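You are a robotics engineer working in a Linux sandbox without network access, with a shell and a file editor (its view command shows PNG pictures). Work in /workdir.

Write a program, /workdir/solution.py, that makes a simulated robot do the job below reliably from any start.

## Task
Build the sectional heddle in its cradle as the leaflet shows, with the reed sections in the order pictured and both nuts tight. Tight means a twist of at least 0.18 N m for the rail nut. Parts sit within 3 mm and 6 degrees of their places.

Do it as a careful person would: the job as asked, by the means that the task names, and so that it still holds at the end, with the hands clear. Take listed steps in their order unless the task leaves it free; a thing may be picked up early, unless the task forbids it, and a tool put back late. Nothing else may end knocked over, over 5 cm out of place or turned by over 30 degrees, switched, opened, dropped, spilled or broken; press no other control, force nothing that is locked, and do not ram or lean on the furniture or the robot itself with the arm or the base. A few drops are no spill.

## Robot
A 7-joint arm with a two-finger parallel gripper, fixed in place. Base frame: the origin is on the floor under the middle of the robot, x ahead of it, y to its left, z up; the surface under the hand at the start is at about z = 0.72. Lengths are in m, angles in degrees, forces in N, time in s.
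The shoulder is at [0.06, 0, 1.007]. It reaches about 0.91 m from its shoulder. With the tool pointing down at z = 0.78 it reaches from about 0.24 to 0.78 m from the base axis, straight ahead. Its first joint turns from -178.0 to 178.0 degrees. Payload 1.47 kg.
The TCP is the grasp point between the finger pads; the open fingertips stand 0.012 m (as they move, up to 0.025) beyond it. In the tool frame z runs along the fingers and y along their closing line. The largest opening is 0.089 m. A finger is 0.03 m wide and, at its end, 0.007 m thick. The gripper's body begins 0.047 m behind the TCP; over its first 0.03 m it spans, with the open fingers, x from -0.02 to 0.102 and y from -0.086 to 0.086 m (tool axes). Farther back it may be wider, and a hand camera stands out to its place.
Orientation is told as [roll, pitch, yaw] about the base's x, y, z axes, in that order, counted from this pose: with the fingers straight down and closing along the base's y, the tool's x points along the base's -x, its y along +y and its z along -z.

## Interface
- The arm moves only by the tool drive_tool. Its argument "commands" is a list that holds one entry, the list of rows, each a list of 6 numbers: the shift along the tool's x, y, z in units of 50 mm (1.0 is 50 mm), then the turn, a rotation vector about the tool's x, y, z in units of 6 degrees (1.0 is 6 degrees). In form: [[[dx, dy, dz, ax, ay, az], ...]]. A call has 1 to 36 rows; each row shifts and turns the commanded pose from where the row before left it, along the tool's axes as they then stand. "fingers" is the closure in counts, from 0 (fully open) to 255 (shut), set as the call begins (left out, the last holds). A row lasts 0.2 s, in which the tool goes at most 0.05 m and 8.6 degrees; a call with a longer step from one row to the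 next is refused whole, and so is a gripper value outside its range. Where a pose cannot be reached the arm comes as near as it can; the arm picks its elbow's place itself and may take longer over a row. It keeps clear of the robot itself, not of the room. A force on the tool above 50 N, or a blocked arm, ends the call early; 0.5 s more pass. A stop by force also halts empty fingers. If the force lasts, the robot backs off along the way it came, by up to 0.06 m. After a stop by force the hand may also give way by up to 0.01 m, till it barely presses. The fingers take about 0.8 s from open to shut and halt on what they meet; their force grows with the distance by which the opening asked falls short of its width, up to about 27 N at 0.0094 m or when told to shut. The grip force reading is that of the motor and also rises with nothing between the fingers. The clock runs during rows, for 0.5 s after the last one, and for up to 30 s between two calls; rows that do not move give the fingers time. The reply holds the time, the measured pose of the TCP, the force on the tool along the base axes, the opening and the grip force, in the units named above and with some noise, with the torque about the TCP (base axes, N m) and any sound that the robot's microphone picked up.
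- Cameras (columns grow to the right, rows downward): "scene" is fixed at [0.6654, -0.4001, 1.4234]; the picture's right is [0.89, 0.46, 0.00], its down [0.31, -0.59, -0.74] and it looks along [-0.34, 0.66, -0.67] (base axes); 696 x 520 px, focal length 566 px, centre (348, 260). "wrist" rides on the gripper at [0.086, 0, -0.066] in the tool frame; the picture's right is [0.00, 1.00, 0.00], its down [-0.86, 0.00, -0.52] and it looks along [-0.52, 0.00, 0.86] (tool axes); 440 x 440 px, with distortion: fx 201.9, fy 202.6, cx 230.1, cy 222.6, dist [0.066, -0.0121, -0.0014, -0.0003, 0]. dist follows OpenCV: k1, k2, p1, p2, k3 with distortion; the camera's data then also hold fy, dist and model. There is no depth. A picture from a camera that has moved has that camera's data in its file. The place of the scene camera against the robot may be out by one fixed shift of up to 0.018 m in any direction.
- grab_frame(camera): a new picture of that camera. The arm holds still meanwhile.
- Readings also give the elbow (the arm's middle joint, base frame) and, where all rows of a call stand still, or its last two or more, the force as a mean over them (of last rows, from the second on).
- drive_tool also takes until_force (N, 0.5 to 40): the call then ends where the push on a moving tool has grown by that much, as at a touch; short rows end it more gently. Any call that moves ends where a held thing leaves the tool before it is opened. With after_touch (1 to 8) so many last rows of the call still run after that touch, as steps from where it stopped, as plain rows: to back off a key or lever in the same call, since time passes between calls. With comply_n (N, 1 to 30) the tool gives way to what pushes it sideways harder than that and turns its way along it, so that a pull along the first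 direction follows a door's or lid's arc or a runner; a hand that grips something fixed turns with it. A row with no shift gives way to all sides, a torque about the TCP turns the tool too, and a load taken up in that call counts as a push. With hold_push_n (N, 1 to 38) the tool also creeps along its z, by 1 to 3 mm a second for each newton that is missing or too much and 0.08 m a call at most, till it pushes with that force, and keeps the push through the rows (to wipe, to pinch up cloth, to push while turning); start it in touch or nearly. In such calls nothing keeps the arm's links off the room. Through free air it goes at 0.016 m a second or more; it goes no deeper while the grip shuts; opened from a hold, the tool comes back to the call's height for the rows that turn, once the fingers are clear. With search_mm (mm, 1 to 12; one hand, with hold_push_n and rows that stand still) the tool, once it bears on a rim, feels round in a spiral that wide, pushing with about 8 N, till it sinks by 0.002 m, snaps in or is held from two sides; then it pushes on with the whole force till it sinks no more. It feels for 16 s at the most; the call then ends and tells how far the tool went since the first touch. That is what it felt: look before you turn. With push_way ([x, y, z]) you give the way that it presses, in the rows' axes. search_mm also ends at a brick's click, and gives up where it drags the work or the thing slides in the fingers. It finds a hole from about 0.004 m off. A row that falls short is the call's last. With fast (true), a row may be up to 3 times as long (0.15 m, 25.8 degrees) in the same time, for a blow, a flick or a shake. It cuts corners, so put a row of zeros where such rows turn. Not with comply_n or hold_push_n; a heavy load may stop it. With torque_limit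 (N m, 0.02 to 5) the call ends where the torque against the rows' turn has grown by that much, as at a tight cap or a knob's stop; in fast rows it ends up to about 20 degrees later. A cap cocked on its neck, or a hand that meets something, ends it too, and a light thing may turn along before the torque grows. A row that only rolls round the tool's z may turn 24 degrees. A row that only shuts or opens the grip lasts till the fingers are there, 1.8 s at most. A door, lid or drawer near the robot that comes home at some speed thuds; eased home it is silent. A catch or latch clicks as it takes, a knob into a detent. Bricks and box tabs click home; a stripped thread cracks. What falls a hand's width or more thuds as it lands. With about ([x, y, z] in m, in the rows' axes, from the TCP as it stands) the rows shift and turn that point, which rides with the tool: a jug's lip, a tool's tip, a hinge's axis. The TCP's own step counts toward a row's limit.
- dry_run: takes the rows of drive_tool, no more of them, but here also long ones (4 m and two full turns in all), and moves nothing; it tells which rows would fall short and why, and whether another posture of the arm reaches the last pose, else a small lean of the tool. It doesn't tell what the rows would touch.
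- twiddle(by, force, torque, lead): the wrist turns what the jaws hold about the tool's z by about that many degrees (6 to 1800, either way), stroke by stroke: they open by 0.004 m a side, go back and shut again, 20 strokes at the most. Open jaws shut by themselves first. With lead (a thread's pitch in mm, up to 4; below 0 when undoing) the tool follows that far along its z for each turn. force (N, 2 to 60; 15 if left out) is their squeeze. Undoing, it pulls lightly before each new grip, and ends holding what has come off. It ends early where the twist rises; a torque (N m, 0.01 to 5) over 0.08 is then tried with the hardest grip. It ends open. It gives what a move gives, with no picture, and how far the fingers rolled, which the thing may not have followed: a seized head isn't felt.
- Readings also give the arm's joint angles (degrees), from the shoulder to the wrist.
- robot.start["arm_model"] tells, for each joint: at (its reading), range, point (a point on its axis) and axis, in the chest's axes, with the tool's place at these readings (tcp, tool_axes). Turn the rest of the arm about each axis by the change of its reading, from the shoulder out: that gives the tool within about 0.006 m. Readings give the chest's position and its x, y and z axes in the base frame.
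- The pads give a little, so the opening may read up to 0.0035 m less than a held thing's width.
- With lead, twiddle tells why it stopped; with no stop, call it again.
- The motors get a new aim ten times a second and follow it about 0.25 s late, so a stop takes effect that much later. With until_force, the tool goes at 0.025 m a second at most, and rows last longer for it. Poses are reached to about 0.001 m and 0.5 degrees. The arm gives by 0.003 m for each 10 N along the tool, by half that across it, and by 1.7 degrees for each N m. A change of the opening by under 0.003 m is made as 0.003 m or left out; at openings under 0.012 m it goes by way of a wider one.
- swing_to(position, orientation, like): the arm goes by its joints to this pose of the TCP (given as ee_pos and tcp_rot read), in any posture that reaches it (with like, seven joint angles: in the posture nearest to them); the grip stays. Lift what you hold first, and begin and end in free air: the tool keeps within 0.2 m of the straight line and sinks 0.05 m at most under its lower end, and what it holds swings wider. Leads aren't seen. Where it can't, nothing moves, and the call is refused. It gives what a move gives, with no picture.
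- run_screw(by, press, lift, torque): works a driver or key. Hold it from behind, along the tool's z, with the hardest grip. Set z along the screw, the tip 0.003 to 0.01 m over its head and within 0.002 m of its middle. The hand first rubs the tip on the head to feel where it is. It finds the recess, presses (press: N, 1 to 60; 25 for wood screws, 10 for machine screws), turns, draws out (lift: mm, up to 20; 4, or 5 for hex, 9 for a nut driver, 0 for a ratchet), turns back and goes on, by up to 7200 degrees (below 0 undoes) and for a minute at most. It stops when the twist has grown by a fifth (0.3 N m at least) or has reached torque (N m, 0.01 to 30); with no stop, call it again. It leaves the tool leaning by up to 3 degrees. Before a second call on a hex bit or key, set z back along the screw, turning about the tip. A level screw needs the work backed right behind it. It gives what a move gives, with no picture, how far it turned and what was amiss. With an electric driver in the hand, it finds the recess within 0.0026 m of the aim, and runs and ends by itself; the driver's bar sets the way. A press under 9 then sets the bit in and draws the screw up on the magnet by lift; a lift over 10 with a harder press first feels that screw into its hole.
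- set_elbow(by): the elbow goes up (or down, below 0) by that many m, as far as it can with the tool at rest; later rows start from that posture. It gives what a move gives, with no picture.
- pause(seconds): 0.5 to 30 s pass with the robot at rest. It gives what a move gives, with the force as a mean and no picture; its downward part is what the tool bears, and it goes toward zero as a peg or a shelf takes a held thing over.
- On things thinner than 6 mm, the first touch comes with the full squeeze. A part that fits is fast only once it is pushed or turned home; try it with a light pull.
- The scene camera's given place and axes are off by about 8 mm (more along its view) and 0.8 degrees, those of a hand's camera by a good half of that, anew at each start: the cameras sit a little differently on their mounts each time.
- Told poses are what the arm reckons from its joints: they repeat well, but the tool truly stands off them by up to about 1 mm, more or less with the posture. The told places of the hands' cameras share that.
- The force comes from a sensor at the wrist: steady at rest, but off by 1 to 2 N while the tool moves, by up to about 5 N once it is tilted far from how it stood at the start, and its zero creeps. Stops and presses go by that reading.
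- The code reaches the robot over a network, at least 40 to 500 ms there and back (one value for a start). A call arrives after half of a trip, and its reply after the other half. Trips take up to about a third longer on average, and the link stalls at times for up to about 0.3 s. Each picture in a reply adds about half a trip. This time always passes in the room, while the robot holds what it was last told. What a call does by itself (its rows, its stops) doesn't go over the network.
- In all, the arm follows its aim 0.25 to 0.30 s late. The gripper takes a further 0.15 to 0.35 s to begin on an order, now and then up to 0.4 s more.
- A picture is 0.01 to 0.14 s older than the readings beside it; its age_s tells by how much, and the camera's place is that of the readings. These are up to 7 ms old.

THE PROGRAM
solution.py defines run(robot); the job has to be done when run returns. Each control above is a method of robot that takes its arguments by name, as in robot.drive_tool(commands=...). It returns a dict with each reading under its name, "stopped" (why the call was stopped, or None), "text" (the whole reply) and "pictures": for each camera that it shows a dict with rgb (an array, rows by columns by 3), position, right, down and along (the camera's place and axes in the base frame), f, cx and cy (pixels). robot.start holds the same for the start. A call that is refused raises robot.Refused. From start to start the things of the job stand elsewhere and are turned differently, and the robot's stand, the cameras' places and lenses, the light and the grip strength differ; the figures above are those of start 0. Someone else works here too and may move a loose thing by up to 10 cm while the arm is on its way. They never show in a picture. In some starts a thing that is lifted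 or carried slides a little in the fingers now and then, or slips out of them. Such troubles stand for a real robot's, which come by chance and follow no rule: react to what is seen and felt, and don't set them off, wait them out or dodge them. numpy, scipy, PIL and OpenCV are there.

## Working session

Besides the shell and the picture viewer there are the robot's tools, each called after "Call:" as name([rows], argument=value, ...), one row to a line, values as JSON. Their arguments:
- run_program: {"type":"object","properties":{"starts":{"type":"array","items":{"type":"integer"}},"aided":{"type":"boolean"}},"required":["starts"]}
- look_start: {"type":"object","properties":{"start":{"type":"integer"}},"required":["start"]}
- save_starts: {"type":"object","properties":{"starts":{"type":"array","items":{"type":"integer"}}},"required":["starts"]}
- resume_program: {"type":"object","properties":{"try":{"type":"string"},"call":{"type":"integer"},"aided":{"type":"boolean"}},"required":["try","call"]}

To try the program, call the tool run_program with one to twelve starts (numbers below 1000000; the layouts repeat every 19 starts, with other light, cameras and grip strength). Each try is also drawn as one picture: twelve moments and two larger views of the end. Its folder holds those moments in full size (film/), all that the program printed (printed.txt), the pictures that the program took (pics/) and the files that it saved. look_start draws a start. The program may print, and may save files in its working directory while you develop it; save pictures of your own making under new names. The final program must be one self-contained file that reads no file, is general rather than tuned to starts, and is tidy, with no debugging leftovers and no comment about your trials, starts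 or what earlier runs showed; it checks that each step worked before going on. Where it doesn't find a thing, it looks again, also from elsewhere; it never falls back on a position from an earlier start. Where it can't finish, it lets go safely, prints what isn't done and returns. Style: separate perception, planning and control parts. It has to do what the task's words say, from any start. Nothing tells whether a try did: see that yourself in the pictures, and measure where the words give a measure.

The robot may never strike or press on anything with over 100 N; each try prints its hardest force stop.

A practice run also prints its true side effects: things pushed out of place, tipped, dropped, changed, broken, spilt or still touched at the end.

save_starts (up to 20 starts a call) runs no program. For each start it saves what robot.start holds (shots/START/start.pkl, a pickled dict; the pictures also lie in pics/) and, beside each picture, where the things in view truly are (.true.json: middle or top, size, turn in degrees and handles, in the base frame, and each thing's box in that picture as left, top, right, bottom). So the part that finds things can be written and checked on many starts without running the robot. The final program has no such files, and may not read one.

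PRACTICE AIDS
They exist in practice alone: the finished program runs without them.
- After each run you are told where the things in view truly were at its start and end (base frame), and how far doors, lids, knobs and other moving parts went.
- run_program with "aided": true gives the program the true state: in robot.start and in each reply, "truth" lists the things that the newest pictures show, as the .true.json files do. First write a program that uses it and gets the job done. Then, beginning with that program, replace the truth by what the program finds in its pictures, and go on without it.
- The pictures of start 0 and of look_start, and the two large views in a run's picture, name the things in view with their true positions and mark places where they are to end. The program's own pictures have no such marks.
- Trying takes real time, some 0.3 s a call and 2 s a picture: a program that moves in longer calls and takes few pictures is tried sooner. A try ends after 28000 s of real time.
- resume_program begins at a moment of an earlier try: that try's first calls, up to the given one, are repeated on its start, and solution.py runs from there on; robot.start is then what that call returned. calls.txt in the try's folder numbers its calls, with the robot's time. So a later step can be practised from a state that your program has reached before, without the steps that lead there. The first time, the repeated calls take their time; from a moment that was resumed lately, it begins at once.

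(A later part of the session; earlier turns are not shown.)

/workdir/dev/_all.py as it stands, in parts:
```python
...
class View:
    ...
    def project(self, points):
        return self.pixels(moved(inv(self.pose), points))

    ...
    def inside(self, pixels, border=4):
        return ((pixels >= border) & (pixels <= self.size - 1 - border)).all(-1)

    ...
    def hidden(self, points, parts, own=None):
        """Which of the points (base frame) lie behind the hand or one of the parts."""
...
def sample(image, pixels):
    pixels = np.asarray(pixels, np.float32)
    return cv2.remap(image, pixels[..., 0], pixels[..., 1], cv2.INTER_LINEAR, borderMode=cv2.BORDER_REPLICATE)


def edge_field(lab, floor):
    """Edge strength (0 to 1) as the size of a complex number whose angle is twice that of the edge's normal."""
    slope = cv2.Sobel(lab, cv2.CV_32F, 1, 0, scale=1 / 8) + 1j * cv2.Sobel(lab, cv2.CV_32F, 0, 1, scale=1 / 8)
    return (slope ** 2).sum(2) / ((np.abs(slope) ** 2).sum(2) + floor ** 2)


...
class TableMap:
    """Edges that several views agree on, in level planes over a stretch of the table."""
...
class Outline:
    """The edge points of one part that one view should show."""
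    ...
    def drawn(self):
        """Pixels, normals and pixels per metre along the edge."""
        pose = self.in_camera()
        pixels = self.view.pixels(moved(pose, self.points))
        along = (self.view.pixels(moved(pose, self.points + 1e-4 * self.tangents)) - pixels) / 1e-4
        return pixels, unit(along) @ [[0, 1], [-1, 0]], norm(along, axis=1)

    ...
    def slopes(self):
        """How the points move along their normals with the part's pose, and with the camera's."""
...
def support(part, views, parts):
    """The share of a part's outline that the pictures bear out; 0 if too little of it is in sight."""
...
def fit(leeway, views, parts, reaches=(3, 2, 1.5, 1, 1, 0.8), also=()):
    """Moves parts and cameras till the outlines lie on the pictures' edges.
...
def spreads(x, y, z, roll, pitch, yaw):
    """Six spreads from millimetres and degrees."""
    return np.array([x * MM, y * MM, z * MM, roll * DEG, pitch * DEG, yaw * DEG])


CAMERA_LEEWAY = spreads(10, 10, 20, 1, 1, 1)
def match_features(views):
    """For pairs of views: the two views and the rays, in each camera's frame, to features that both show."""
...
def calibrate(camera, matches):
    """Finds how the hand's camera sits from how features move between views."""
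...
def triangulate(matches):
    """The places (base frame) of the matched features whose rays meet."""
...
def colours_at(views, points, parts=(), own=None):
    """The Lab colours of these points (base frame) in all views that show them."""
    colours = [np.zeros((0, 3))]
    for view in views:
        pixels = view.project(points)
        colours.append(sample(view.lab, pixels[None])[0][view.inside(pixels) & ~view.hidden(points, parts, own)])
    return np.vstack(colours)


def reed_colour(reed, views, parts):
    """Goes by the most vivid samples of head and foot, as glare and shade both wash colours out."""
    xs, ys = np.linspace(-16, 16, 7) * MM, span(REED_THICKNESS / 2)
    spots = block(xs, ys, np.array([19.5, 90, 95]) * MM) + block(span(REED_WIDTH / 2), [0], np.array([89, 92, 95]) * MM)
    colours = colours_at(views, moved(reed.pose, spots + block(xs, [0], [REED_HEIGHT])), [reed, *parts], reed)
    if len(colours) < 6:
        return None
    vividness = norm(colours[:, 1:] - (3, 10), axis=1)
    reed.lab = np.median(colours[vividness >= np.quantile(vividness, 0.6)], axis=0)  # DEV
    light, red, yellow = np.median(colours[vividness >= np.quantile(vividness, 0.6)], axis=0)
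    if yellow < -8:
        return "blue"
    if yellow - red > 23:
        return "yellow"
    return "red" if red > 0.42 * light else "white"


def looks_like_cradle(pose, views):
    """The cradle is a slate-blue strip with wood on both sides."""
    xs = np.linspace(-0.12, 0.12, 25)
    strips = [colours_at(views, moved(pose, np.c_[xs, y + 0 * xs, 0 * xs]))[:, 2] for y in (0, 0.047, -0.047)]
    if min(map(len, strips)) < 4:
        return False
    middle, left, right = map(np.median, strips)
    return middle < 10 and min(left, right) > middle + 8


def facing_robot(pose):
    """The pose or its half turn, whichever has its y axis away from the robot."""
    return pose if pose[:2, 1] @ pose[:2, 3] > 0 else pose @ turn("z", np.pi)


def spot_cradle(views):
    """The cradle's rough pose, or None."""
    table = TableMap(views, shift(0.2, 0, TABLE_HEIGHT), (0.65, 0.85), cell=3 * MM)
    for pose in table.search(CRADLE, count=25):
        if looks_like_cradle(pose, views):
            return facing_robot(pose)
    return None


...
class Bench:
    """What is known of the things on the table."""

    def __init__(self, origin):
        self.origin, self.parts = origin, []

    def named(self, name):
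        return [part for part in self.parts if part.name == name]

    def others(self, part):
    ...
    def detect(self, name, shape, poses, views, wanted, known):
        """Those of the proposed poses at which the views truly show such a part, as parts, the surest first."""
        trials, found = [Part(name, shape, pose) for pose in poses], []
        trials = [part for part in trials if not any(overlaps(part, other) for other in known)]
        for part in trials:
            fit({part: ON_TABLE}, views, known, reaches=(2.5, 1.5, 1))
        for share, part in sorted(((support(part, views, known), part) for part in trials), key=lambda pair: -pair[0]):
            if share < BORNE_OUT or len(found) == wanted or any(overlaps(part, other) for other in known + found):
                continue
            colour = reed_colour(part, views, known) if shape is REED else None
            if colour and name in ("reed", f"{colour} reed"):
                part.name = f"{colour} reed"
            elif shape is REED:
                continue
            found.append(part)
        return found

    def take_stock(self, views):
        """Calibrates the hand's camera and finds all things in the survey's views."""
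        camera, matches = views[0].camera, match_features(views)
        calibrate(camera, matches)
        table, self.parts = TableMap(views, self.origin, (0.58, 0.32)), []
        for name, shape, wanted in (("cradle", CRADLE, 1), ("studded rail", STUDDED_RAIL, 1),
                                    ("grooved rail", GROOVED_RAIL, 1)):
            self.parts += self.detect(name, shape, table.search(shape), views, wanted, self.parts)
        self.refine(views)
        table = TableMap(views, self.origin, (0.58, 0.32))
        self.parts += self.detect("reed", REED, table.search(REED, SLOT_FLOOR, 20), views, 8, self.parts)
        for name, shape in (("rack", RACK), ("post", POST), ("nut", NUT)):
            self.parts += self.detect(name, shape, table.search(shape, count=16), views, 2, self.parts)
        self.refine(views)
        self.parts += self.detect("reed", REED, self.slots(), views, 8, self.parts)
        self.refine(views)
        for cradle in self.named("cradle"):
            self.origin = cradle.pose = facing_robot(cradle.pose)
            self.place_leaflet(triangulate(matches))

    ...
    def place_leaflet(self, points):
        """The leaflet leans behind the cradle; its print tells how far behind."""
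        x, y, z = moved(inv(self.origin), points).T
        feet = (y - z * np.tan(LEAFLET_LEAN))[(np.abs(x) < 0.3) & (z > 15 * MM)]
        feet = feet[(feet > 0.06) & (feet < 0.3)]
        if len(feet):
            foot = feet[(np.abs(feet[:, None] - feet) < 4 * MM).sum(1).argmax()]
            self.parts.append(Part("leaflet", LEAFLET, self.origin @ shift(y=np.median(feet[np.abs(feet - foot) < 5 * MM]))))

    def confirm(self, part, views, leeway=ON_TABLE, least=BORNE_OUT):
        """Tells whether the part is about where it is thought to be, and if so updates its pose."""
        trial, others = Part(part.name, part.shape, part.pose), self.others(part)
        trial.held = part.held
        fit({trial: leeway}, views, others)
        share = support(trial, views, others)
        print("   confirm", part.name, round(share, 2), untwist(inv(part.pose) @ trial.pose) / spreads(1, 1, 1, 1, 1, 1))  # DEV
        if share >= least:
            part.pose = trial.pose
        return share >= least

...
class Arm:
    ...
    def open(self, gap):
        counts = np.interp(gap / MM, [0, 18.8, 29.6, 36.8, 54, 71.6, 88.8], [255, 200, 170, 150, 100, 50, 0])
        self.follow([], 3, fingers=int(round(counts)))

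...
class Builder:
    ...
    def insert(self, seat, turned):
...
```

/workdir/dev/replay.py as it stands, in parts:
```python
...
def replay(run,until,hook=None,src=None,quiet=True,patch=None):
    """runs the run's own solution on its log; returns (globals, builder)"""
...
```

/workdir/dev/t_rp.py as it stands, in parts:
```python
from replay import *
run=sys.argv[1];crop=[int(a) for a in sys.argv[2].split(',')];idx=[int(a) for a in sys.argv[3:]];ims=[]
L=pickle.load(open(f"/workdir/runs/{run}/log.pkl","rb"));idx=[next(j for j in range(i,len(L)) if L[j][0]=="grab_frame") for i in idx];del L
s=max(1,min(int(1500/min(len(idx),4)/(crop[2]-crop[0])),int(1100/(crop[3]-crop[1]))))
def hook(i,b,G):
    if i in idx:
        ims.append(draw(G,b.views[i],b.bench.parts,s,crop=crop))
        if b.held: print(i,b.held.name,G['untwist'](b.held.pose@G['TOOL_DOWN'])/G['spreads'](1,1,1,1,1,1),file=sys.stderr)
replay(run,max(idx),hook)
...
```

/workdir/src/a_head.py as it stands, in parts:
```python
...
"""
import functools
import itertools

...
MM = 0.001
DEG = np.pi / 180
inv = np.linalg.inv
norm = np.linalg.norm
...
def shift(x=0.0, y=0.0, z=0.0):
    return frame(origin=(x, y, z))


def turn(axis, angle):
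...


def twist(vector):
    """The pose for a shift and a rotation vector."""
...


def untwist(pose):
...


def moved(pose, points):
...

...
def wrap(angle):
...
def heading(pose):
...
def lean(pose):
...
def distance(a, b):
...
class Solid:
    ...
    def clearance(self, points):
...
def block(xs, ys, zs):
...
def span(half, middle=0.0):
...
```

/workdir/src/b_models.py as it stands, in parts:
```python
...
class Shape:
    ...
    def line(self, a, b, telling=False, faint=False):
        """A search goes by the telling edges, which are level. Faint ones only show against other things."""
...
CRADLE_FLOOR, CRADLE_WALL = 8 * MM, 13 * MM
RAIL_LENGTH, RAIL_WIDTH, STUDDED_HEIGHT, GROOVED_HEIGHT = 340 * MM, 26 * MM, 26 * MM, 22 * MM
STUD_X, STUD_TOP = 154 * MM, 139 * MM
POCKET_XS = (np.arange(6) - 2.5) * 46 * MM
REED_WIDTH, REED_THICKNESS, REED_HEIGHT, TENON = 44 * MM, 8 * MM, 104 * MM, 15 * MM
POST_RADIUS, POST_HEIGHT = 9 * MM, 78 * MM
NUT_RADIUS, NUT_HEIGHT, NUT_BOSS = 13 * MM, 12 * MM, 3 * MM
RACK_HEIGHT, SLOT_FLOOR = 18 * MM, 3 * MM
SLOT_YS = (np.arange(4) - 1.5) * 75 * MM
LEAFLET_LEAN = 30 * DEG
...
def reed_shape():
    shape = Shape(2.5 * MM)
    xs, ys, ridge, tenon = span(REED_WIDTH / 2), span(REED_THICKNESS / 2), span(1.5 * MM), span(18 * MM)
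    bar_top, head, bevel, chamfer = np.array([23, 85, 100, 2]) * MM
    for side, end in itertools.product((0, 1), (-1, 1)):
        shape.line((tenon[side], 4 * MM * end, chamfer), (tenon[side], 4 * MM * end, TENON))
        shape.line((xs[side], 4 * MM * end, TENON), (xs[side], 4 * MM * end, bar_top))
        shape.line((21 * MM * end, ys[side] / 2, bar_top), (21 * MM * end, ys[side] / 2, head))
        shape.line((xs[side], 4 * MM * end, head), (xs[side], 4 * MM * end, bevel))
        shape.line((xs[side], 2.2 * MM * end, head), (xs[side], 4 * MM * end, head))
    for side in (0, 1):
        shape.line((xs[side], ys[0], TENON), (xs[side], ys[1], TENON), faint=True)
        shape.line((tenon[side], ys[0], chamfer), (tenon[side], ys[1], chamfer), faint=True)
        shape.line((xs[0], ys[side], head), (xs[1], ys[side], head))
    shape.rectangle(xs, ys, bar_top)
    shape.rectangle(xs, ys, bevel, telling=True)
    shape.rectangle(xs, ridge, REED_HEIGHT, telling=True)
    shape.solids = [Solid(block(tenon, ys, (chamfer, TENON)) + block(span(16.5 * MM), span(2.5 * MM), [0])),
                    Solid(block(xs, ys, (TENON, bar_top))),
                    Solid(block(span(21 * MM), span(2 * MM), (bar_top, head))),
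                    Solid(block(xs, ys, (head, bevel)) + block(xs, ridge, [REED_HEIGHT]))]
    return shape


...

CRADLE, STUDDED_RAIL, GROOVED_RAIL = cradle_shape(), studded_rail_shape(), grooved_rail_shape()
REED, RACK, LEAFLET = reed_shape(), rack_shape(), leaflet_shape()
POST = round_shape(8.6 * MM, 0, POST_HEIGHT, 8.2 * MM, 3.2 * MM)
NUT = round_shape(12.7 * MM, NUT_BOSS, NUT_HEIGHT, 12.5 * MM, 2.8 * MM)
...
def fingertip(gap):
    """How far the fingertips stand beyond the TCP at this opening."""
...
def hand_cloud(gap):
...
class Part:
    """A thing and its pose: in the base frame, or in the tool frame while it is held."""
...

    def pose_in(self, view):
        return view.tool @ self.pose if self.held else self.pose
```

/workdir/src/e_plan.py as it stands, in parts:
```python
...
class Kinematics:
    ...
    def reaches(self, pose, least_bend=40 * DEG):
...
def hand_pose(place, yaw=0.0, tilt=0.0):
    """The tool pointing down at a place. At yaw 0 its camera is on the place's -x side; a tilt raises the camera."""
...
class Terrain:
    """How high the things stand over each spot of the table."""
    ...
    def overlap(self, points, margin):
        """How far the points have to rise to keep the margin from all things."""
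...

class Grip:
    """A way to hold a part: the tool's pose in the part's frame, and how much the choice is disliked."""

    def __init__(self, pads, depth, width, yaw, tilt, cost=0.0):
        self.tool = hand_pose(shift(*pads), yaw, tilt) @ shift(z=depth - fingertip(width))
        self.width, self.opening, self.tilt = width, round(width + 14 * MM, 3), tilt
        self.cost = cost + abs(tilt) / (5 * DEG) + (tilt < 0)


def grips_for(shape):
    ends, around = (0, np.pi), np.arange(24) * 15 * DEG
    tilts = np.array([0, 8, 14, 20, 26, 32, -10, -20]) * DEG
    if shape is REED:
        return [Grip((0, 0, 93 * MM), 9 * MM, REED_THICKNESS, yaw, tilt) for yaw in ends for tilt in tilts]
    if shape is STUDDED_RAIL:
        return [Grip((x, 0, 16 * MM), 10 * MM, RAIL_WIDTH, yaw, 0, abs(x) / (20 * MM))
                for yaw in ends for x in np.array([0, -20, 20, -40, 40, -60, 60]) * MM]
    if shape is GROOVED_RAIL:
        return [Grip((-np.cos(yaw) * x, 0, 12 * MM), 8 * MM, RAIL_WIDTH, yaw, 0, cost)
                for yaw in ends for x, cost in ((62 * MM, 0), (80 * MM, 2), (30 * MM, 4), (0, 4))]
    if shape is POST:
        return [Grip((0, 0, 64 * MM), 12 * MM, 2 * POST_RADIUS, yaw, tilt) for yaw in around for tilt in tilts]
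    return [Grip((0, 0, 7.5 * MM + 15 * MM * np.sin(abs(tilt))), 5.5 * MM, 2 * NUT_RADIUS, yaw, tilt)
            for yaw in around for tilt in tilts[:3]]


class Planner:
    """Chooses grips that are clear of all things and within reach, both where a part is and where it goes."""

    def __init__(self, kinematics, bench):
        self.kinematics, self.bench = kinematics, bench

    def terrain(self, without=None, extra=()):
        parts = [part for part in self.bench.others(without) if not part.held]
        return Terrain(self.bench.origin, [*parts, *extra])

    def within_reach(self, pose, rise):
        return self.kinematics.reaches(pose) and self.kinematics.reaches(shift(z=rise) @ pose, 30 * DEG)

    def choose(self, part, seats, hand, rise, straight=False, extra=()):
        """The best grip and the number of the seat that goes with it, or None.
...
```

View /workdir/v/v.png

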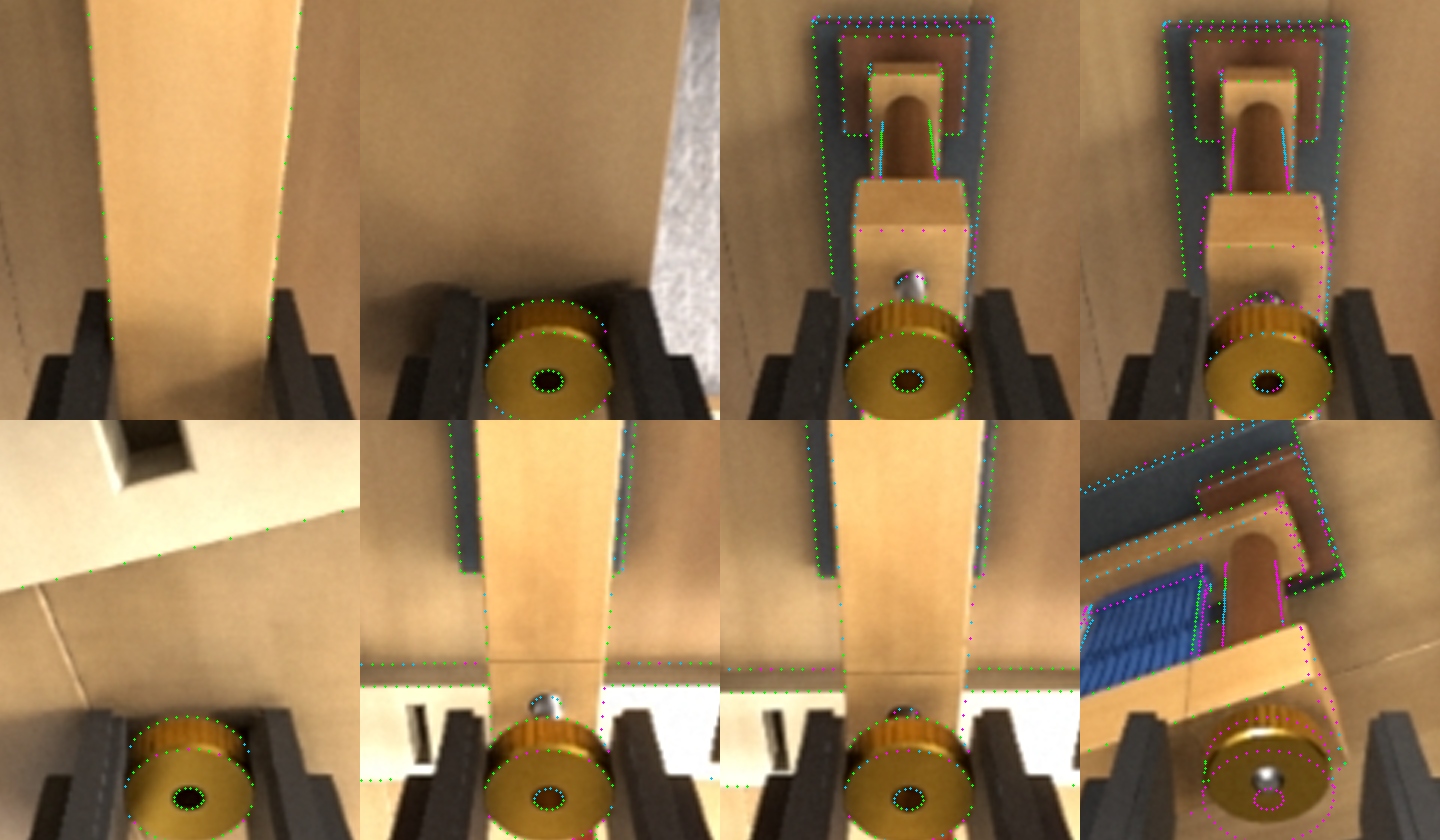

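```bash
cd /workdir; python3 - <<'EOF'
import re
p='src/b_models.py';s=open(p).read()
s=s.replace("""        shape.line((xs[side], 2.2 * MM * end, head), (xs[side], 4 * MM * end, head))
""","""        shape.line((xs[side], 2.2 * MM * end, head), (xs[side], 4 * MM * end, head))
        shape.line((xs[side], 4 * MM * end, bevel), (xs[side], ridge[1] * end, REED_HEIGHT))
""")
s=s.replace('''    def pose_in(self, view):
        return view.tool @ self.pose if self.held else self.pose
''','''    def pose_in(self, view):
        return view.tool @ self.pose if self.held else self.pose


class Seat:
    """Where a part belongs: its pose on a base, and over what height the base guides it there."""

    def __init__(self, name, shape, base, on_base, guided=0.0):
        self.name, self.shape, self.base, self.on_base, self.guided = name, shape, base, on_base, guided

    @property
    def pose(self):
        return self.base.pose @ self.on_base

    def takes(self, part):
        """Whether the part sits here; a nut may still be on its way down the thread."""
        offset = inv(self.pose) @ part.pose
        height = self.guided - 3 * MM if part.shape is NUT else 3 * MM
        return (part.name == self.name and not part.held and norm(offset[:2, 3]) < 3 * MM
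                and -3 * MM < offset[2, 3] < height and lean(offset) < 2.5 * DEG)
''')
open(p,'w').write(s)
EOF
cat > src/d_scene.py <<'EOF'


# ======================================================================================
# Perception: finding and following the things on the table
# ======================================================================================

TABLE_HEIGHT = 0.72
ON_TABLE = spreads(3, 3, 0.7, 0.1, 0.1, 3)
AT_KNOWN_HEIGHT = spreads(3, 3, 0.05, 0.05, 0.05, 3)
NEARLY_KNOWN = spreads(1, 1, 0.02, 0.02, 0.02, 0.4)
IN_FINGERS = spreads(0.3, 1, 0.2, 0.8, 0.15, 0.15)
ON_THREAD = spreads(1, 1, 3, 0.3, 0.3, 0.1)
BORNE_OUT = 0.45
STOCK = {CRADLE: ("cradle", 1), STUDDED_RAIL: ("studded rail", 1), GROOVED_RAIL: ("grooved rail", 1),
         REED: ("reed", 8), RACK: ("rack", 2), POST: ("post", 2), NUT: ("nut", 2)}
LEAFLET_ORDER = ("blue", "white", "yellow", "yellow", "white", "blue")
U = spreads(1, 1, 1, 1, 1, 1)  # DEV


def colours_at(views, points, parts=(), own=None):
    """The Lab colours of these points (base frame) in all views that show them."""
    colours = [np.zeros((0, 3))]
    for view in views:
        pixels = view.project(points)
        colours.append(sample(view.lab, pixels[None])[0][view.inside(pixels) & ~view.hidden(points, parts, own)])
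    return np.vstack(colours)


def reed_colour(reed, views, parts):
    """Goes by the most vivid samples of head and foot, as glare and shade both wash colours out."""
    xs, ys = np.linspace(-16, 16, 7) * MM, span(REED_THICKNESS / 2)
    spots = block(xs, ys, np.array([19.5, 90, 95]) * MM) + block(span(REED_WIDTH / 2), [0], np.array([89, 92, 95]) * MM)
    colours = colours_at(views, moved(reed.pose, spots + block(xs, [0], [REED_HEIGHT])), [reed, *parts], reed)
    if len(colours) < 6:
        return None
    vividness = norm(colours[:, 1:] - (3, 10), axis=1)
    light, red, yellow = np.median(colours[vividness >= np.quantile(vividness, 0.6)], axis=0)
    reed.lab = light, red, yellow  # DEV
    if yellow < -8:
        return "blue"
    if yellow - red > 23:
        return "yellow"
    return "red" if red > 0.42 * light else "white"


def looks_like_cradle(pose, views):
    """The cradle is a slate-blue strip with wood on both sides."""
    xs = np.linspace(-0.12, 0.12, 25)
    strips = [colours_at(views, moved(pose, np.c_[xs, y + 0 * xs, 0 * xs]))[:, 2] for y in (0, 0.047, -0.047)]
    if min(map(len, strips)) < 4:
        return False
    middle, left, right = map(np.median, strips)
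    return middle < 10 and min(left, right) > middle + 8


def facing_robot(pose):
    """The pose or its half turn, whichever has its y axis away from the robot."""
    return pose if pose[:2, 1] @ pose[:2, 3] > 0 else pose @ turn("z", np.pi)


def spot_cradle(view):
    """The cradle's rough pose, or None."""
    table = TableMap([view], shift(0.2, 0, TABLE_HEIGHT), (0.65, 0.85), cell=3 * MM)
    for pose in table.search(CRADLE, count=25):
        if looks_like_cradle(pose, [view]):
            return facing_robot(pose)
    return None


def overlaps(part, other):
    top = moved(inv(other.pose) @ part.pose, part.shape.points[part.shape.telling])
    return any((solid.clearance(top) < 0.9 * MM).mean() > 0.05 for solid in other.shape.solids)


def seats_in(cradle, rail=None, top_rail=None):
    """The heddle's seats in the leaflet's order. Where a rail is not yet in place, its seat stands in for it."""
    bottom = Seat("studded rail", STUDDED_RAIL, cradle, shift(z=CRADLE_FLOOR), CRADLE_WALL)
    rail, height = rail or bottom, STUDDED_HEIGHT + POST_HEIGHT
    reeds = [Seat(f"{colour} reed", REED, rail, shift(x, 0, STUDDED_HEIGHT - TENON), TENON)
             for colour, x in zip(LEAFLET_ORDER, POCKET_XS)]
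    posts = [Seat("post", POST, rail, shift(x, 0, STUDDED_HEIGHT), STUD_TOP - STUDDED_HEIGHT) for x in span(STUD_X)]
    top = Seat("grooved rail", GROOVED_RAIL, rail, shift(z=height), STUD_TOP - height)
    nuts = [Seat("nut", NUT, top_rail or top, shift(x, 0, GROOVED_HEIGHT), top.guided - GROOVED_HEIGHT)
            for x in span(STUD_X)]
    return [bottom, *reeds[::-1], *posts, top, *nuts]


class Bench:
    """What is known of the things on the table."""

    def __init__(self, origin):
        self.origin, self.parts = origin, []

    def shaped(self, shape):
        return [part for part in self.parts if part.shape is shape]

    def others(self, part):
        return [other for other in self.parts if other is not part]

    def occupant(self, seat):
        return next((part for part in self.parts if seat.takes(part)), None)

    def seats(self):
        bases = self.shaped(CRADLE)
        for shape in STUDDED_RAIL, GROOVED_RAIL:
            if bases:
                rail = self.occupant(next(seat for seat in seats_in(*bases) if seat.shape is shape))
                if rail and rail.pose[:3, 0] @ self.origin[:3, 0] < 0:
                    rail.pose = rail.pose @ turn("z", np.pi)
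                bases.append(rail)
        return seats_in(*bases) if bases else []

    def loose(self, name):
        seats = self.seats()
        return [part for part in self.parts if part.name == name and not any(seat.takes(part) for seat in seats)]

    def missing(self):
        """The names of the things that the job needs and that were not found."""
        needed = ["cradle", "leaflet", "rack", "rack"] + [seat.name for seat in seats_in(None)]
        return list((collections.Counter(needed) - collections.Counter(part.name for part in self.parts)).elements())

    def slots(self):
        return [rack.pose @ shift(0, y, SLOT_FLOOR) for rack in self.shaped(RACK) for y in SLOT_YS]

    def detect(self, shape, poses, views, leeway=ON_TABLE):
        """Adds the parts that the views truly show at the proposed poses, the surest first."""
        name, count = STOCK[shape]
        trials = [Part(name, shape, pose) for pose in poses]
        trials = [part for part in trials if not any(overlaps(part, other) for other in self.parts)]
        for part in trials:
            fit({part: leeway}, views, self.parts, reaches=(2.5, 1.5, 1))
        for share, part in sorted(((support(part, views, self.parts), part) for part in trials), key=lambda x: -x[0]):
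            if share < BORNE_OUT or len(self.shaped(shape)) == count:
                break
            colour = reed_colour(part, views, self.parts) if shape is REED else ""
            if colour is not None and not any(overlaps(part, other) for other in self.parts):
                part.name = f"{colour} {name}".strip()
                part.share = share  # DEV
                self.parts.append(part)

    def lacks(self, shape):
        return len(self.shaped(shape)) < STOCK[shape][1]

    def search(self, shapes, views):
        """Looks all over the table for upright parts of these shapes."""
        table = TableMap(views, self.origin, (0.58, 0.32))
        for shape in filter(self.lacks, shapes):
            self.detect(shape, table.search(shape, SLOT_FLOOR * (shape is REED), 4 + 2 * STOCK[shape][1] + 8 * shape.is_round), views)
        self.refine(views)

    def take_stock(self, views):
        """Drops the things that are no longer where they were, and finds those that are lacking."""
        matches = match_features(views)
        if not self.parts:
            calibrate(views[0].camera, matches)
        self.parts = [part for part in self.parts if part.shape not in STOCK or self.confirm(part, views, ON_TABLE)]
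        self.search([CRADLE], views)
        for cradle in self.shaped(CRADLE):
            self.origin = cradle.pose = facing_robot(cradle.pose)
        for seat in self.seats():
            if self.lacks(seat.shape) and not self.occupant(seat) and seat.base in self.parts:
                heights = np.arange(0, seat.guided, 2 * MM) if seat.shape is NUT else [0.0]
                self.detect(seat.shape, [seat.pose @ shift(z=z) for z in heights], views)
        self.search([STUDDED_RAIL, GROOVED_RAIL], views)
        self.search([REED, RACK, POST, NUT], views)
        self.detect(REED, self.slots(), views)
        if not self.shaped(LEAFLET):
            self.place_leaflet(triangulate(matches))

    def refine(self, views):
        leeway = {part: ON_TABLE for part in self.parts if part.shape in STOCK}
        fit({**leeway, views[0].camera: CAMERA_LEEWAY / 3}, views, self.parts)

    def place_leaflet(self, points):
        """The leaflet leans behind the cradle; its print tells how far behind."""
        for part in self.parts:
            local = moved(inv(part.pose), points)
            points = points[np.min([solid.clearance(local) for solid in part.shape.solids], axis=0) > 10 * MM]
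        x, y, z = moved(inv(self.origin), points).T
        feet = (y - z * np.tan(LEAFLET_LEAN))[(np.abs(x) < 0.3) & (z > 15 * MM)]
        feet = feet[(feet > 0.06) & (feet < 0.3)]
        if len(feet) > 4:
            foot = feet[(np.abs(feet[:, None] - feet) < 4 * MM).sum(1).argmax()]
            foot = np.median(feet[np.abs(feet - foot) < 5 * MM])
            print("leaflet", foot, (np.abs(feet - foot) < 5 * MM).sum(), len(feet))  # DEV
            self.parts.append(Part("leaflet", LEAFLET, self.origin @ shift(y=foot)))

    def confirm(self, part, views, leeway):
        """Tells whether the part is about where it is thought to be, and if so updates its pose."""
        trial, others = Part(part.name, part.shape, part.pose), self.others(part)
        fit({trial: leeway}, views, others)
        share = support(trial, views, others)
        print("   confirm", part.name, round(share, 2), untwist(inv(part.pose) @ trial.pose) / U)  # DEV
        if share >= BORNE_OUT:
            part.pose = trial.pose
        return share >= BORNE_OUT


class Hold:
    """Follows a held part, which can slide and swivel between the pads.

    A grid of slides is scored picture by picture. The part's edges stay put in the picture and those of
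    the background do not, so the true slide wins; a new slide has to outweigh a fixed penalty."""

    STEP, PENALTY = 0.75 * MM, 0.06

    def __init__(self, part, grip, tool):
        offset = untwist(inv(tool) @ part.pose @ grip.tool) * (1, 0, 1, 0, 1, 0)
        self.part, self.grip, self.gripped = part, grip, twist(offset) @ inv(grip.tool)
        part.pose, part.held = self.gripped, True
        self.lever = max(30 * MM, norm(moved(self.gripped, part.shape.points) - grip.pads, axis=1).max())
        self.sweeps, self.xs, self.zs = (np.arange(*ends) * self.STEP for ends in ((-20, 21), (-14, 15), (-4, 25)))
        self.slides = np.stack(np.meshgrid(self.sweeps, self.xs, self.zs, indexing="ij"), -1)
        doubt = 0.015 * ((self.slides / (1 * MM, 1 * MM, 0.5 * MM)) ** 2).sum(-1)
        self.belief = -np.minimum(doubt, self.surprise(np.zeros(3)))

    def surprise(self, slide):
        return self.PENALTY + norm(self.slides - slide, axis=-1) * 0.004 / MM

    def pose_after(self, sweep, x, z):
        pads = shift(*self.grip.pads)
        return shift(x, 0, z) @ pads @ turn("y", sweep / self.lever) @ inv(pads) @ self.gripped

    @property
    def slide(self):
        return self.slides[np.unravel_index(self.belief.argmax(), self.belief.shape)]

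    def scores(self, view, parts):
        """How well each slide of the grid puts the part's outline on the picture's edges."""
        outline = Outline(self.part, view, parts)
        if len(outline.points) < 4:
            return 0.0
        in_plane = outline.slopes()[0][:, :3] @ self.part.pose[[0, 2], :3].T
        weights = outline.weights * np.minimum(norm(in_plane, axis=1) * MM, 1) ** 2
        chosen = np.searchsorted(np.cumsum(weights), (np.arange(100) + 0.5) / 100 * weights.sum())
        normals = (outline.drawn()[1][chosen] @ [1, 1j]) ** 2
        field = edge_field(view.lab, 4).astype(np.complex64)
        field, to_camera = np.dstack([field.real, field.imag]), inv(view.pose) @ view.tool
        shifts = np.insert(self.slides[0, ..., 1:], 1, 0, axis=-1).reshape(-1, 1, 3) @ to_camera[:3, :3].T
        scores = []
        for sweep in self.sweeps:
            points = moved(to_camera @ self.pose_after(sweep, 0, 0), outline.points[chosen])
            found = sample(field, view.pixels((points + shifts).astype(np.float32)))
            scores.append(np.maximum(found[..., 0] * normals.real + found[..., 1] * normals.imag, 0).mean(1))
        return np.reshape(scores, self.belief.shape)

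    def update(self, view, parts):
        before = self.slide  # DEV
        scores = self.scores(view, parts)  # DEV
        self.belief = np.maximum(self.belief - self.belief.max(), -self.surprise(self.slide)) + scores
        self.part.pose = self.pose_after(*self.slide)
        fit({self.part: IN_FINGERS}, [view], parts, reaches=(3, 1.5, 1, 0.8))
        print("   hold", self.slide / MM, "SLID" if norm(self.slide - before) > 2.5 * MM else "", np.round([np.ravel(scores)[self.belief.argmax() if np.ndim(scores) else 0], np.max(scores), support(self.part, [view], parts)], 2), untwist(inv(self.pose_after(*self.slide)) @ self.part.pose) / U)  # DEV
EOF
python3 - <<'EOF'
p='/workdir/src/a_head.py';s=open(p).read()
s=s.replace("import functools\n","import collections\nimport functools\n");open(p,'w').write(s)
p='/workdir/src/e_plan.py';s=open(p).read()
s=s[:s.index("class Grip:")]+'''class Grip:
    """A way to hold a part: the tool's pose in the part's frame, and how much the choice is disliked."""

    def __init__(self, spot, depth, width, yaw, tilt, cost=0.0):
        self.pads = np.array([0, 0, fingertip(width) - depth])
        self.tool = hand_pose(shift(*spot), yaw, tilt) @ shift(*-self.pads)
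        self.width, self.opening, self.tilt = width, round(width + 14 * MM, 3), tilt
        self.cost = cost + abs(tilt) / (5 * DEG) + (tilt < 0)

    @property
    def cloud(self):
        return np.vstack([hand_cloud(self.opening), hand_cloud(self.width)])


def grips_for(shape):
    ends, around = (0, np.pi), np.arange(24) * 15 * DEG
    tilts = np.array([0, 8, 14, -10, 20, 26, 32, -20]) * DEG
    if shape is REED:
        return [Grip((0, 0, 93 * MM), 11 * MM, REED_THICKNESS, yaw, tilt) for yaw in ends for tilt in tilts]
    if shape is STUDDED_RAIL:
        return [Grip((x, 0, 16 * MM), 10 * MM, RAIL_WIDTH, yaw, 0, abs(x) / (10 * MM))
                for yaw in ends for x in np.array([0, -20, 20, -40, 40, -60, 60]) * MM]
    if shape is GROOVED_RAIL:
        return [Grip((-np.cos(yaw) * x, 0, 12 * MM), 8 * MM, RAIL_WIDTH, yaw, 0, cost)
                for yaw in ends for x, cost in ((62 * MM, 0), (80 * MM, 2), (30 * MM, 4), (0, 4))]
    if shape is POST:
        return [Grip((0, 0, 64 * MM), 12 * MM, 2 * POST_RADIUS, yaw, tilt) for yaw in around for tilt in tilts]
    return [Grip((0, 0, 7.5 * MM + 15 * MM * np.sin(abs(tilt))), 5.5 * MM, 2 * NUT_RADIUS, yaw, tilt)
            for yaw in around for tilt in tilts[:4]]


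class Plan:
    """How a part gets to its seat: the grip, its turn on the seat and the side from which it comes down."""

    def __init__(self, part, grip, seat, turned, aside):
        self.part, self.grip, self.seat, self.turned, self.aside = part, grip, seat, turned, aside

    def tool_at(self, offset):
        """The tool's pose that puts the held part at this offset from its seat."""
        return self.seat.pose @ offset @ self.turned @ inv(self.part.pose)

    def offset_at(self, tool):
        return inv(self.seat.pose) @ tool @ self.part.pose @ inv(self.turned)


class Planner:
    """Chooses grips that are clear of all things and within reach, both where a part is and where it goes."""

    def __init__(self, kinematics, bench):
        self.kinematics, self.bench = kinematics, bench

    def terrain(self, without=None):
        return Terrain(self.bench.origin, [part for part in self.bench.others(without) if not part.held])

    def final_terrain(self, without):
        """The table as it will be when only the nuts are left to fit."""
        seats = [seat for seat in self.bench.seats() if seat.shape is not NUT]
        staying = [part for part in self.bench.others(without) if part.name not in {seat.name for seat in seats}]
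        return Terrain(self.bench.origin, staying + seats)

    def within_reach(self, pose, rise):
        return self.kinematics.reaches(pose) and self.kinematics.reaches(shift(z=rise) @ pose, 30 * DEG)

    def grips_at(self, shape, pose, terrain, straight):
        """The grips that have room and are within reach, with their costs."""
        for grip in sorted(grips_for(shape), key=lambda grip: grip.cost):
            if not (straight and grip.tilt):
                room = terrain.room(moved(pose @ grip.tool, grip.cloud))
                if room and self.within_reach(pose @ grip.tool, 45 * MM):
                    yield grip, grip.cost + 12 * MM / room

    def aside(self, seat):
        """A reed comes down a little away from its neighbour, and the grooved rail where it hides nothing."""
        if seat.shape is REED:
            xs = [moved(inv(seat.pose), reed.pose[:3, 3]) for reed in self.bench.shaped(REED) if not reed.held]
            return shift(x=-4 * MM * sum(np.sign(x[0]) for x in xs if 30 * MM < norm(x) < 60 * MM))
        return shift(y=-35 * MM * (seat.shape is GROOVED_RAIL))

    def turns(self, seat, grip):
        """The part's possible turns on the seat, with their costs. The camera should look along the heddle."""
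        if seat.shape.is_round:
            return [(turn("z", k * np.pi / 4 - heading(grip.tool)), 2 * (k % 4 > 0)) for k in range(8)]
        return [(turned, 3 * (seat.shape is REED and (turned @ grip.tool)[0, 0] > 0))
                for turned in (np.eye(4), turn("z", np.pi))]

    def choose(self, part, seat, hand):
        """The best plan for bringing the part to the seat, or None."""
        terrain, best, least = self.terrain(part), None, np.inf
        for grip, cost in self.grips_at(part.shape, part.pose, terrain, part.shape is NUT and seat.guided > 0):
            if grip.cost > least:
                break
            tool = part.pose @ grip.tool
            for turned, dislike in self.turns(seat, grip):
                there = seat.pose @ turned @ grip.tool
                total = cost + dislike + np.abs(wrap(np.diff([heading(x) for x in (hand, tool, there)]))).sum() / np.pi
                if total < least and terrain.room(moved(there, grip.cloud)) and self.within_reach(there, seat.guided + 20 * MM):
                    best, least = Plan(part, grip, seat, turned, self.aside(seat)), total
        return best

    def awkward(self, pose, nut):
        """Whether a nut at this pose could not be gripped straight when its turn comes."""
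        return not any(self.grips_at(NUT, pose, self.final_terrain(nut), True))

    def clearings(self, part):
        """Seats on free spots of the table between the racks, the nearest to the part first."""
        cradle, terrain = self.bench.shaped(CRADLE)[0], self.terrain(part)
        seats = [Seat(part.name, part.shape, cradle, shift(x, y))
                 for x in np.arange(-0.36, 0.37, 0.03) for y in (-0.13, -0.105, -0.08, 0.085)]
        free = [seat for seat in seats if terrain.overlap(moved(seat.pose, part.shape.cloud), 24 * MM) < 0]
        return sorted(free, key=lambda seat: distance(seat.pose, part.pose))

    def relocation(self, nut, hand):
        """A plan that brings an awkward nut to a better spot, or None."""
        if any(self.grips_at(NUT, nut.pose, self.terrain(nut), False)):
            for seat in self.clearings(nut):
                plan = not self.awkward(seat.pose, nut) and self.choose(nut, seat, hand)
                if plan:
                    return plan
        return None
'''
open(p,'w').write(s)
EOF
cat > dev/t_hold.py <<'EOF'
from replay import *
import time,glob
# new tracker on the old run's pictures
N={};exec(''.join(open(f).read() for f in sorted(glob.glob('/workdir/src/[a-e]*.py'))),N)
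run=sys.argv[1];state={}
def conv(v,cam):
    w=N['View'].__new__(N['View']);w.__dict__.update(v.__dict__);return w
def hook(i,b,G):
    if i in b.views and b.held:
        v=conv(b.views[i],None);nm={k:N[k] for k in('REED','POST','NUT','STUDDED_RAIL','GROOVED_RAIL','CRADLE','RACK','PEG','LEAFLET')}
        sh=lambda p:[nm[k] for k in nm if G[k] is p.shape][0]
        with contextlib.redirect_stdout(sys.stderr):
            if state.get('p') is not b.held:
                state['p']=b.held;print(b.held.name)
                p=N['Part'](b.held.name,sh(b.held),state['pose'][id(b.held)])
                g=min(N['grips_for'](p.shape),key=lambda g:np.abs(np.linalg.inv(v.tool)@p.pose@g.tool-np.eye(4)).sum())
                state['h']=N['Hold'](p,g,v.tool)
            t=time.time();print(i,end='');state['h'].update(v,[N['Part'](p.name,sh(p),p.pose) for p in b.bench.parts if not p.held])
    if b.bench and not b.held: state['pose']={id(p):p.pose for p in b.bench.parts}
replay(run,400,hook)
EOF
time python3 dev/t_hold.py 010_start3 2>&1 | sed 's/  */ /g' | cut -c1-110
```

```text
studded rail
34 hold [0. 0. 0.] [0.84 0.86 0.88] [ 0.2 0.27 -0.13 0.11 0.01 0.03]
36 hold [-0.75 0. 0.75] [0.85 0.85 0.88] [ 0.13 0.25 0.35 0.02 -0.15 0.02]
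40 hold [-0.75 0. 0.75] [0.86 0.86 0.87] [ 0.16 0.18 0.4 -0.1 -0.16 0.01]
42 hold [-0.75 0. 0.75] [0.87 0.87 0.88] [ 0.11 0.06 0.43 -0.01 -0.24 0.03]
blue reed
52 hold [0.75 0. 0. ] [0.43 0.52 0.57] [ 0.03 -0.37 -0.03 -0.04 0.05 -0.05]
54 hold [11.25 -4.5 0.75] SLID [0.47 0.47 0.58] [-0.35 0.38 -0.18 0.34 -0.04 -0.03]
56 hold [11.25 -4.5 0.75] [0.41 0.42 0.46] [-0.09 0.27 -0.08 0.26 -0.02 -0.04]
59 hold [12. -5.25 1.5 ] [0.36 0.4 0.52] [-0.09 0.07 -0.05 0.07 -0. -0.02]
61 hold [15. 0. -2.25] SLID [0.4 0.4 0.47] [-0.07 -0.13 -0.05 -0.03 0.02 0.01]
63 hold [15. -0.75 -1.5 ] [0.39 0.43 0.48] [ 0.07 -0.8 0.03 -0.45 0.04 -0.04]
65 hold [15. -0.75 -1.5 ] [0.39 0.4 0.46] [ 0.12 -0.82 0.02 -0.45 0.04 -0.04]
67 hold [15. 0. -2.25] [0.39 0.39 0.47] [ 0.01 -0.77 -0.02 -0.43 0.02 -0.03]
69 hold [15. 0. -2.25] [0.39 0.39 0.46] [ 0.02 -0.69 -0.02 -0.36 0.02 -0.03]
71 hold [15. 0. -2.25] [0.34 0.39 0.49] [ 0.15 -0.67 0. -0.38 0. 0.01]
73 hold [15. 0. -2.25] [0.41 0.41 0.48] [-0.07 -0.55 -0.03 -0.28 0.03 -0.02]
75 hold [15. -0.75 -1.5 ] [0.4 0.41 0.48] [ 0.13 -0.69 0.07 -0.38 0.04 -0. ]
77 hold [15. -0.75 -2.25] [0.36 0.41 0.54] [ 0.03 -1.04 -0.05 -0.58 -0.03 0. ]
79 hold [15. -0.75 -2.25] [0.39 0.39 0.52] [ 0.02 -0.97 -0.06 -0.56 0.02 0.05]
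81 hold [15. -0.75 -2.25] [0.36 0.39 0.45] [-0.03 -0.73 -0.07 -0.39 -0.01 -0.02]
83 hold [15. -0.75 -2.25] [0.38 0.43 0.44] [ 0.07 -1.18 -0.05 -0.66 -0.01 -0.02]
85 hold [15. -0.75 -2.25] [0.38 0.39 0.48] [ 0.08 -1.1 -0.02 -0.63 0.02 -0.03]
87 hold [15. -0.75 -2.25] [0.4 0.4 0.48] [ 0.1 -0.93 0.03 -0.51 0.03 -0.02]
89 hold [15. -0.75 -2.25] [0.39 0.42 0.49] [ 0.13 -0.96 -0.01 -0.57 0.03 0.01]
91 hold [15. -0.75 -2.25] [0.41 0.41 0.48] [ 0.12 -0.87 0.03 -0.47 0.04 -0.02]
93 hold [15. -0.75 -2.25] [0.29 0.37 0.53] [ 0.01 -1.05 -0.02 -0.6 0.02 0.03]
95 hold [15. -0.75 -2.25] [0.36 0.38 0.5 ] [ 0.14 -1.25 0.03 -0.74 0.05 0.01]
97 hold [12.75 -6. 2.25] SLID [0.35 0.35 0.57] [ 0.08 -1.16 0.04 -0.73 0. -0.02]
99 hold [15. -2.25 -0.75] SLID [0.41 0.41 0.49] [ 0.05 -0.99 0.06 -0.6 0.06 0.02]
101 hold [4.5 0. 0. ] SLID [0.36 0.36 0.55] [ 0.14 -0.74 0.02 -0.4 0.02 -0.04]
white reed
111 hold [0.75 0. 0. ] [0.44 0.45 0.59] [-0.09 0.04 -0.05 -0.06 -0.02 0. ]
113 hold [0.75 0. 0. ] [0.39 0.44 0.64] [-0.09 -0.13 -0.04 -0.16 -0.01 -0.01]
115 hold [0. 0. 0.] [0.4 0.41 0.65] [ 0.1 0.16 -0.08 -0.01 0.05 0.01]
118 hold [12. -0.75 3.75] SLID [0.5 0.5 0.49] [-0.16 0.26 0.12 0.09 -0.05 0.05]
120 hold [13.5 -1.5 3.75] [0.49 0.5 0.5 ] [-0.13 0.44 0.05 0.21 -0.03 0.05]
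122 hold [3. 1.5 3.75] SLID [0.3 0.36 0.66] [-0.16 0.75 0.1 0.38 -0.05 0.04]
124 hold [3. 1.5 3.75] [0.43 0.45 0.64] [-0.16 0.84 0.12 0.42 -0.05 0.02]
126 hold [3. 1.5 3.75] [0.39 0.4 0.55] [-0.17 0.52 0.14 0.31 -0.06 0. ]
128 hold [3. 1.5 3.75] [0.33 0.35 0.45] [-0.2 0.45 0.12 0.29 -0.07 0.01]
yellow reed
138 hold [ 0. -0.75 0. ] [0.34 0.42 0.58] [-0.12 0.41 -0.06 0.36 -0.03 0. ]
140 hold [ 9.75 -1.5 -1.5 ] SLID [0.45 0.46 0.62] [-0.17 0.17 -0.13 0.24 -0.07 -0.01]
142 hold [10.5 -2.25 -0.75] [0.38 0.39 0.41] [-0.14 0.04 -0.08 -0.01 -0.01 0.02]
145 hold [12.75 0. -2.25] SLID [0.49 0.49 0.47] [0.09 0.03 0.04 0.06 0.05 0.05]
147 hold [13.5 0. -2.25] [0.4 0.41 0.49] [ 0.05 -0.47 0.06 -0.16 0.04 -0.03]
yellow reed
157 hold [0. 0. 0.] [0.35 0.43 0.66] [-0.04 0.57 0. 0.41 0.01 0.04]
159 hold [12.75 -4.5 0.75] SLID [0.47 0.47 0.67] [-0.25 0.13 -0.03 0.11 0.01 0.04]
161 hold [11.25 -3.75 0.75] [0.36 0.39 0.42] [-0.07 -0.25 -0.06 -0.14 -0.02 0.03]
164 hold [11.25 -3.75 0.75] [0.3 0.37 0.42] [-0.12 0.1 -0.02 0.12 -0.01 0. ]
166 hold [13.5 -0.75 -1.5 ] SLID [0.39 0.4 0.42] [ 0.09 -0.06 0.03 0.09 0.02 -0. ]
168 hold [13.5 -0.75 -1.5 ] [0.39 0.4 0.41] [ 0. -0.14 0.04 0.05 0.02 -0. ]
170 hold [13.5 -0.75 -1.5 ] [0.32 0.37 0.43] [ 0. -0.58 0.01 -0.22 0.01 -0.03]
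white reed
180 hold [0. 0. 0.] [0.44 0.44 0.67] [-0.03 0.46 -0.04 0.42 0.02 0.01]
182 hold [0. 0. 0.] [0.48 0.48 0.8 ] [ 0.05 1.02 -0.02 0.71 -0.03 0.02]
184 hold [0. 0. 0.] [0.3 0.33 0.68] [-0.03 0.29 -0.01 0.3 -0.01 0.02]
187 hold [0. 0. 0.] [0.36 0.42 0.79] [-0.04 0.17 -0.06 0.2 -0.01 0.04]
189 hold [0. 0. 0.] [0.41 0.45 0.81] [ 0. 0.18 -0.05 0.2 -0.03 0.05]
191 hold [0. 0. 0.] [0.37 0.39 0.76] [-0.03 0.16 -0.07 0.19 -0.02 0.03]
193 hold [ 0. -0.75 0.75] [0.42 0.44 0.79] [-0.09 0.04 0.02 0.09 -0.06 0.06]
195 hold [ 0. -0.75 0.75] [0.45 0.46 0.79] [-0.13 -0.13 0.01 -0.01 -0.04 0.05]
blue reed
205 hold [0. 0. 0.] [0.37 0.41 0.52] [ 0.05 -0.55 0.03 -0.26 0.02 0.03]
207 hold [0. 0. 0.] [0.37 0.42 0.59] [0.01 0.23 0.01 0.2 0.03 0.03]
209 hold [0. 0. 0.] [0.33 0.36 0.6 ] [ 0.06 -0.05 -0.01 0.06 -0.01 -0.01]
212 hold [15. -6.75 2.25] SLID [0.46 0.47 0.55] [ 0.06 -0.74 0.03 -0.38 0.04 -0.01]
214 hold [ 0. -1.5 1.5] SLID [0.48 0.5 0.61] [ 0.09 -0.3 0.05 -0.1 0.03 0.02]
216 hold [-9. 10.5 18. ] SLID [0.46 0.47 0. ] [ 0. -0.26 -0. 0.28 0. 0. ]
post
226 hold [0. 0. 0.] [0.56 0.6 0.93] [-0.18 -0.58 -0.1 -0.46 -0.02 0. ]
228 hold [0. 0. 0.] [0.54 0.59 0.95] [-0.11 -0.38 -0.15 -0.27 -0.11 -0. ]
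232 hold [ 0.75 -2.25 2.25] SLID [0.48 0.49 0.8 ] [ 0.03 0.42 0.06 0.26 -0.01 0. ]
234 hold [ 0.75 -2.25 2.25] [0.47 0.48 0.81] [-0.05 0.4 0.05 0.23 0.01 0. ]
236 hold [ 0. -1.5 1.5] [0.45 0.45 0.74] [-0.11 0.58 0.03 0.38 -0. -0. ]
238 hold [ 0. -1.5 1.5] [0.48 0.48 0.8 ] [-0.12 0.52 0.03 0.35 -0.01 -0. ]
240 hold [ 0. -1.5 1.5] [0.35 0.36 0.86] [ 0.05 -0.29 0.06 -0.29 0.02 0. ]
post
250 hold [0. 0. 0.] [0.52 0.54 0.88] [ 0.04 0.14 -0.07 0.25 -0.02 0. ]
252 hold [0. 0. 0.] [0.58 0.59 0.93] [ 0.1 0.29 -0.08 0.41 -0.04 0. ]
256 hold [0. 0. 0.] [0.58 0.59 0.95] [ 0.06 0.32 -0.05 0.4 -0.02 0. ]
258 hold [ 0. -0.75 0.75] [0.59 0.59 0.93] [ 0. 0.3 0.03 0.39 0.03 -0. ]
260 hold [ 0. -0.75 0.75] [0.49 0.51 0.84] [ 0.06 -0.31 0.04 -0.22 0.02 -0. ]
grooved rail
270 hold [0. 0. 0.] [0.71 0.73 0.8 ] [-0.07 0.01 -0.03 -0.02 0.05 0.08]
272 hold [0. 0. 0.] [0.72 0.73 0.81] [-0.25 -0.03 -0.07 0.03 0.08 0.06]
276 hold [0. 0. 0.] [0.81 0.81 0.77] [-0.19 0.16 -0.09 -0.02 0.11 -0.04]
278 hold [0. 0. 0.] [0.82 0.84 0.84] [ 0. 0.04 0.01 -0.01 0.04 0.03]
nut
288 hold [ 0. -0.75 0. ] [0.63 0.67 0.91] [-0.14 -0.13 -0.13 0.07 0. -0. ]
290 hold [ 0.75 -0.75 0. ] [0.66 0.66 0.91] [-0.11 -0.11 -0.12 0.11 0. 0. ]
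294 hold [ 0.75 -0.75 0. ] [0.66 0.67 0.89] [-0.16 -0.18 -0.14 0.07 0.01 -0. ]
296 hold [ 0.75 -0.75 0. ] [0.66 0.68 0.87] [-0.15 -0.17 -0.13 0.02 0.01 -0. ]
298 hold [ 0.75 -0.75 0. ] [0.63 0.69 0.92] [ 0.25 -0.17 0.03 -0.25 0.04 -0. ]
300 hold [-3.75 -3. 7.5 ] SLID [0.65 0.66 0.83] [-0.01 -0.6 -0.01 -0.04 -0. 0. ]
302 hold [-4.5 -5.25 10.5 ] SLID [0.78 0.78 0.69] [ 0. 0.17 0.02 0.03 -0.01 0. ]
304 hold [-3.75 -4.5 9.75] [0.77 0.78 0.85] [-0.08 0.01 -0.04 -0.11 0. 0. ]
nut
314 hold [0.75 0. 0. ] [0.68 0.69 0.92] [ 0.07 -0.14 -0.01 -0.09 0. -0. ]
316 hold [0.75 0. 0. ] [0.69 0.7 0.89] [ 0.14 -0.17 -0.01 0.05 0.02 -0. ]
320 hold [0.75 0. 0. ] [0.68 0.71 0.88] [ 0.14 -0.03 -0.01 0.26 0.02 0. ]
322 hold [0.75 0. 0. ] [0.66 0.67 0.85] [ 0.19 -0.16 0.09 -0.25 -0.01 -0. ]
324 hold [-1.5 -3.75 7.5 ] SLID [0.76 0.76 0.94] [-0.25 -0.62 -0.11 0.36 0.01 0. ]
326 hold [-0.75 -3.75 7.5 ] [0.74 0.76 0.93] [-0.15 -1.24 -0.01 -0.02 -0.03 -0. ]
328 hold [-2.25 -2.25 7.5 ] [0.65 0.65 0.86] [ 0.1 -0. 0.02 0.02 0.02 -0. ]
real	0m34.626s
user	0m37.322s
sys	0m0.557s
```

```bash
cd /workdir; python3 dev/t_rp.py 010_start3 190,170,270,320 228 232 238 240 212 216 118 122 2>/dev/null
```

```text
(no output)
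```

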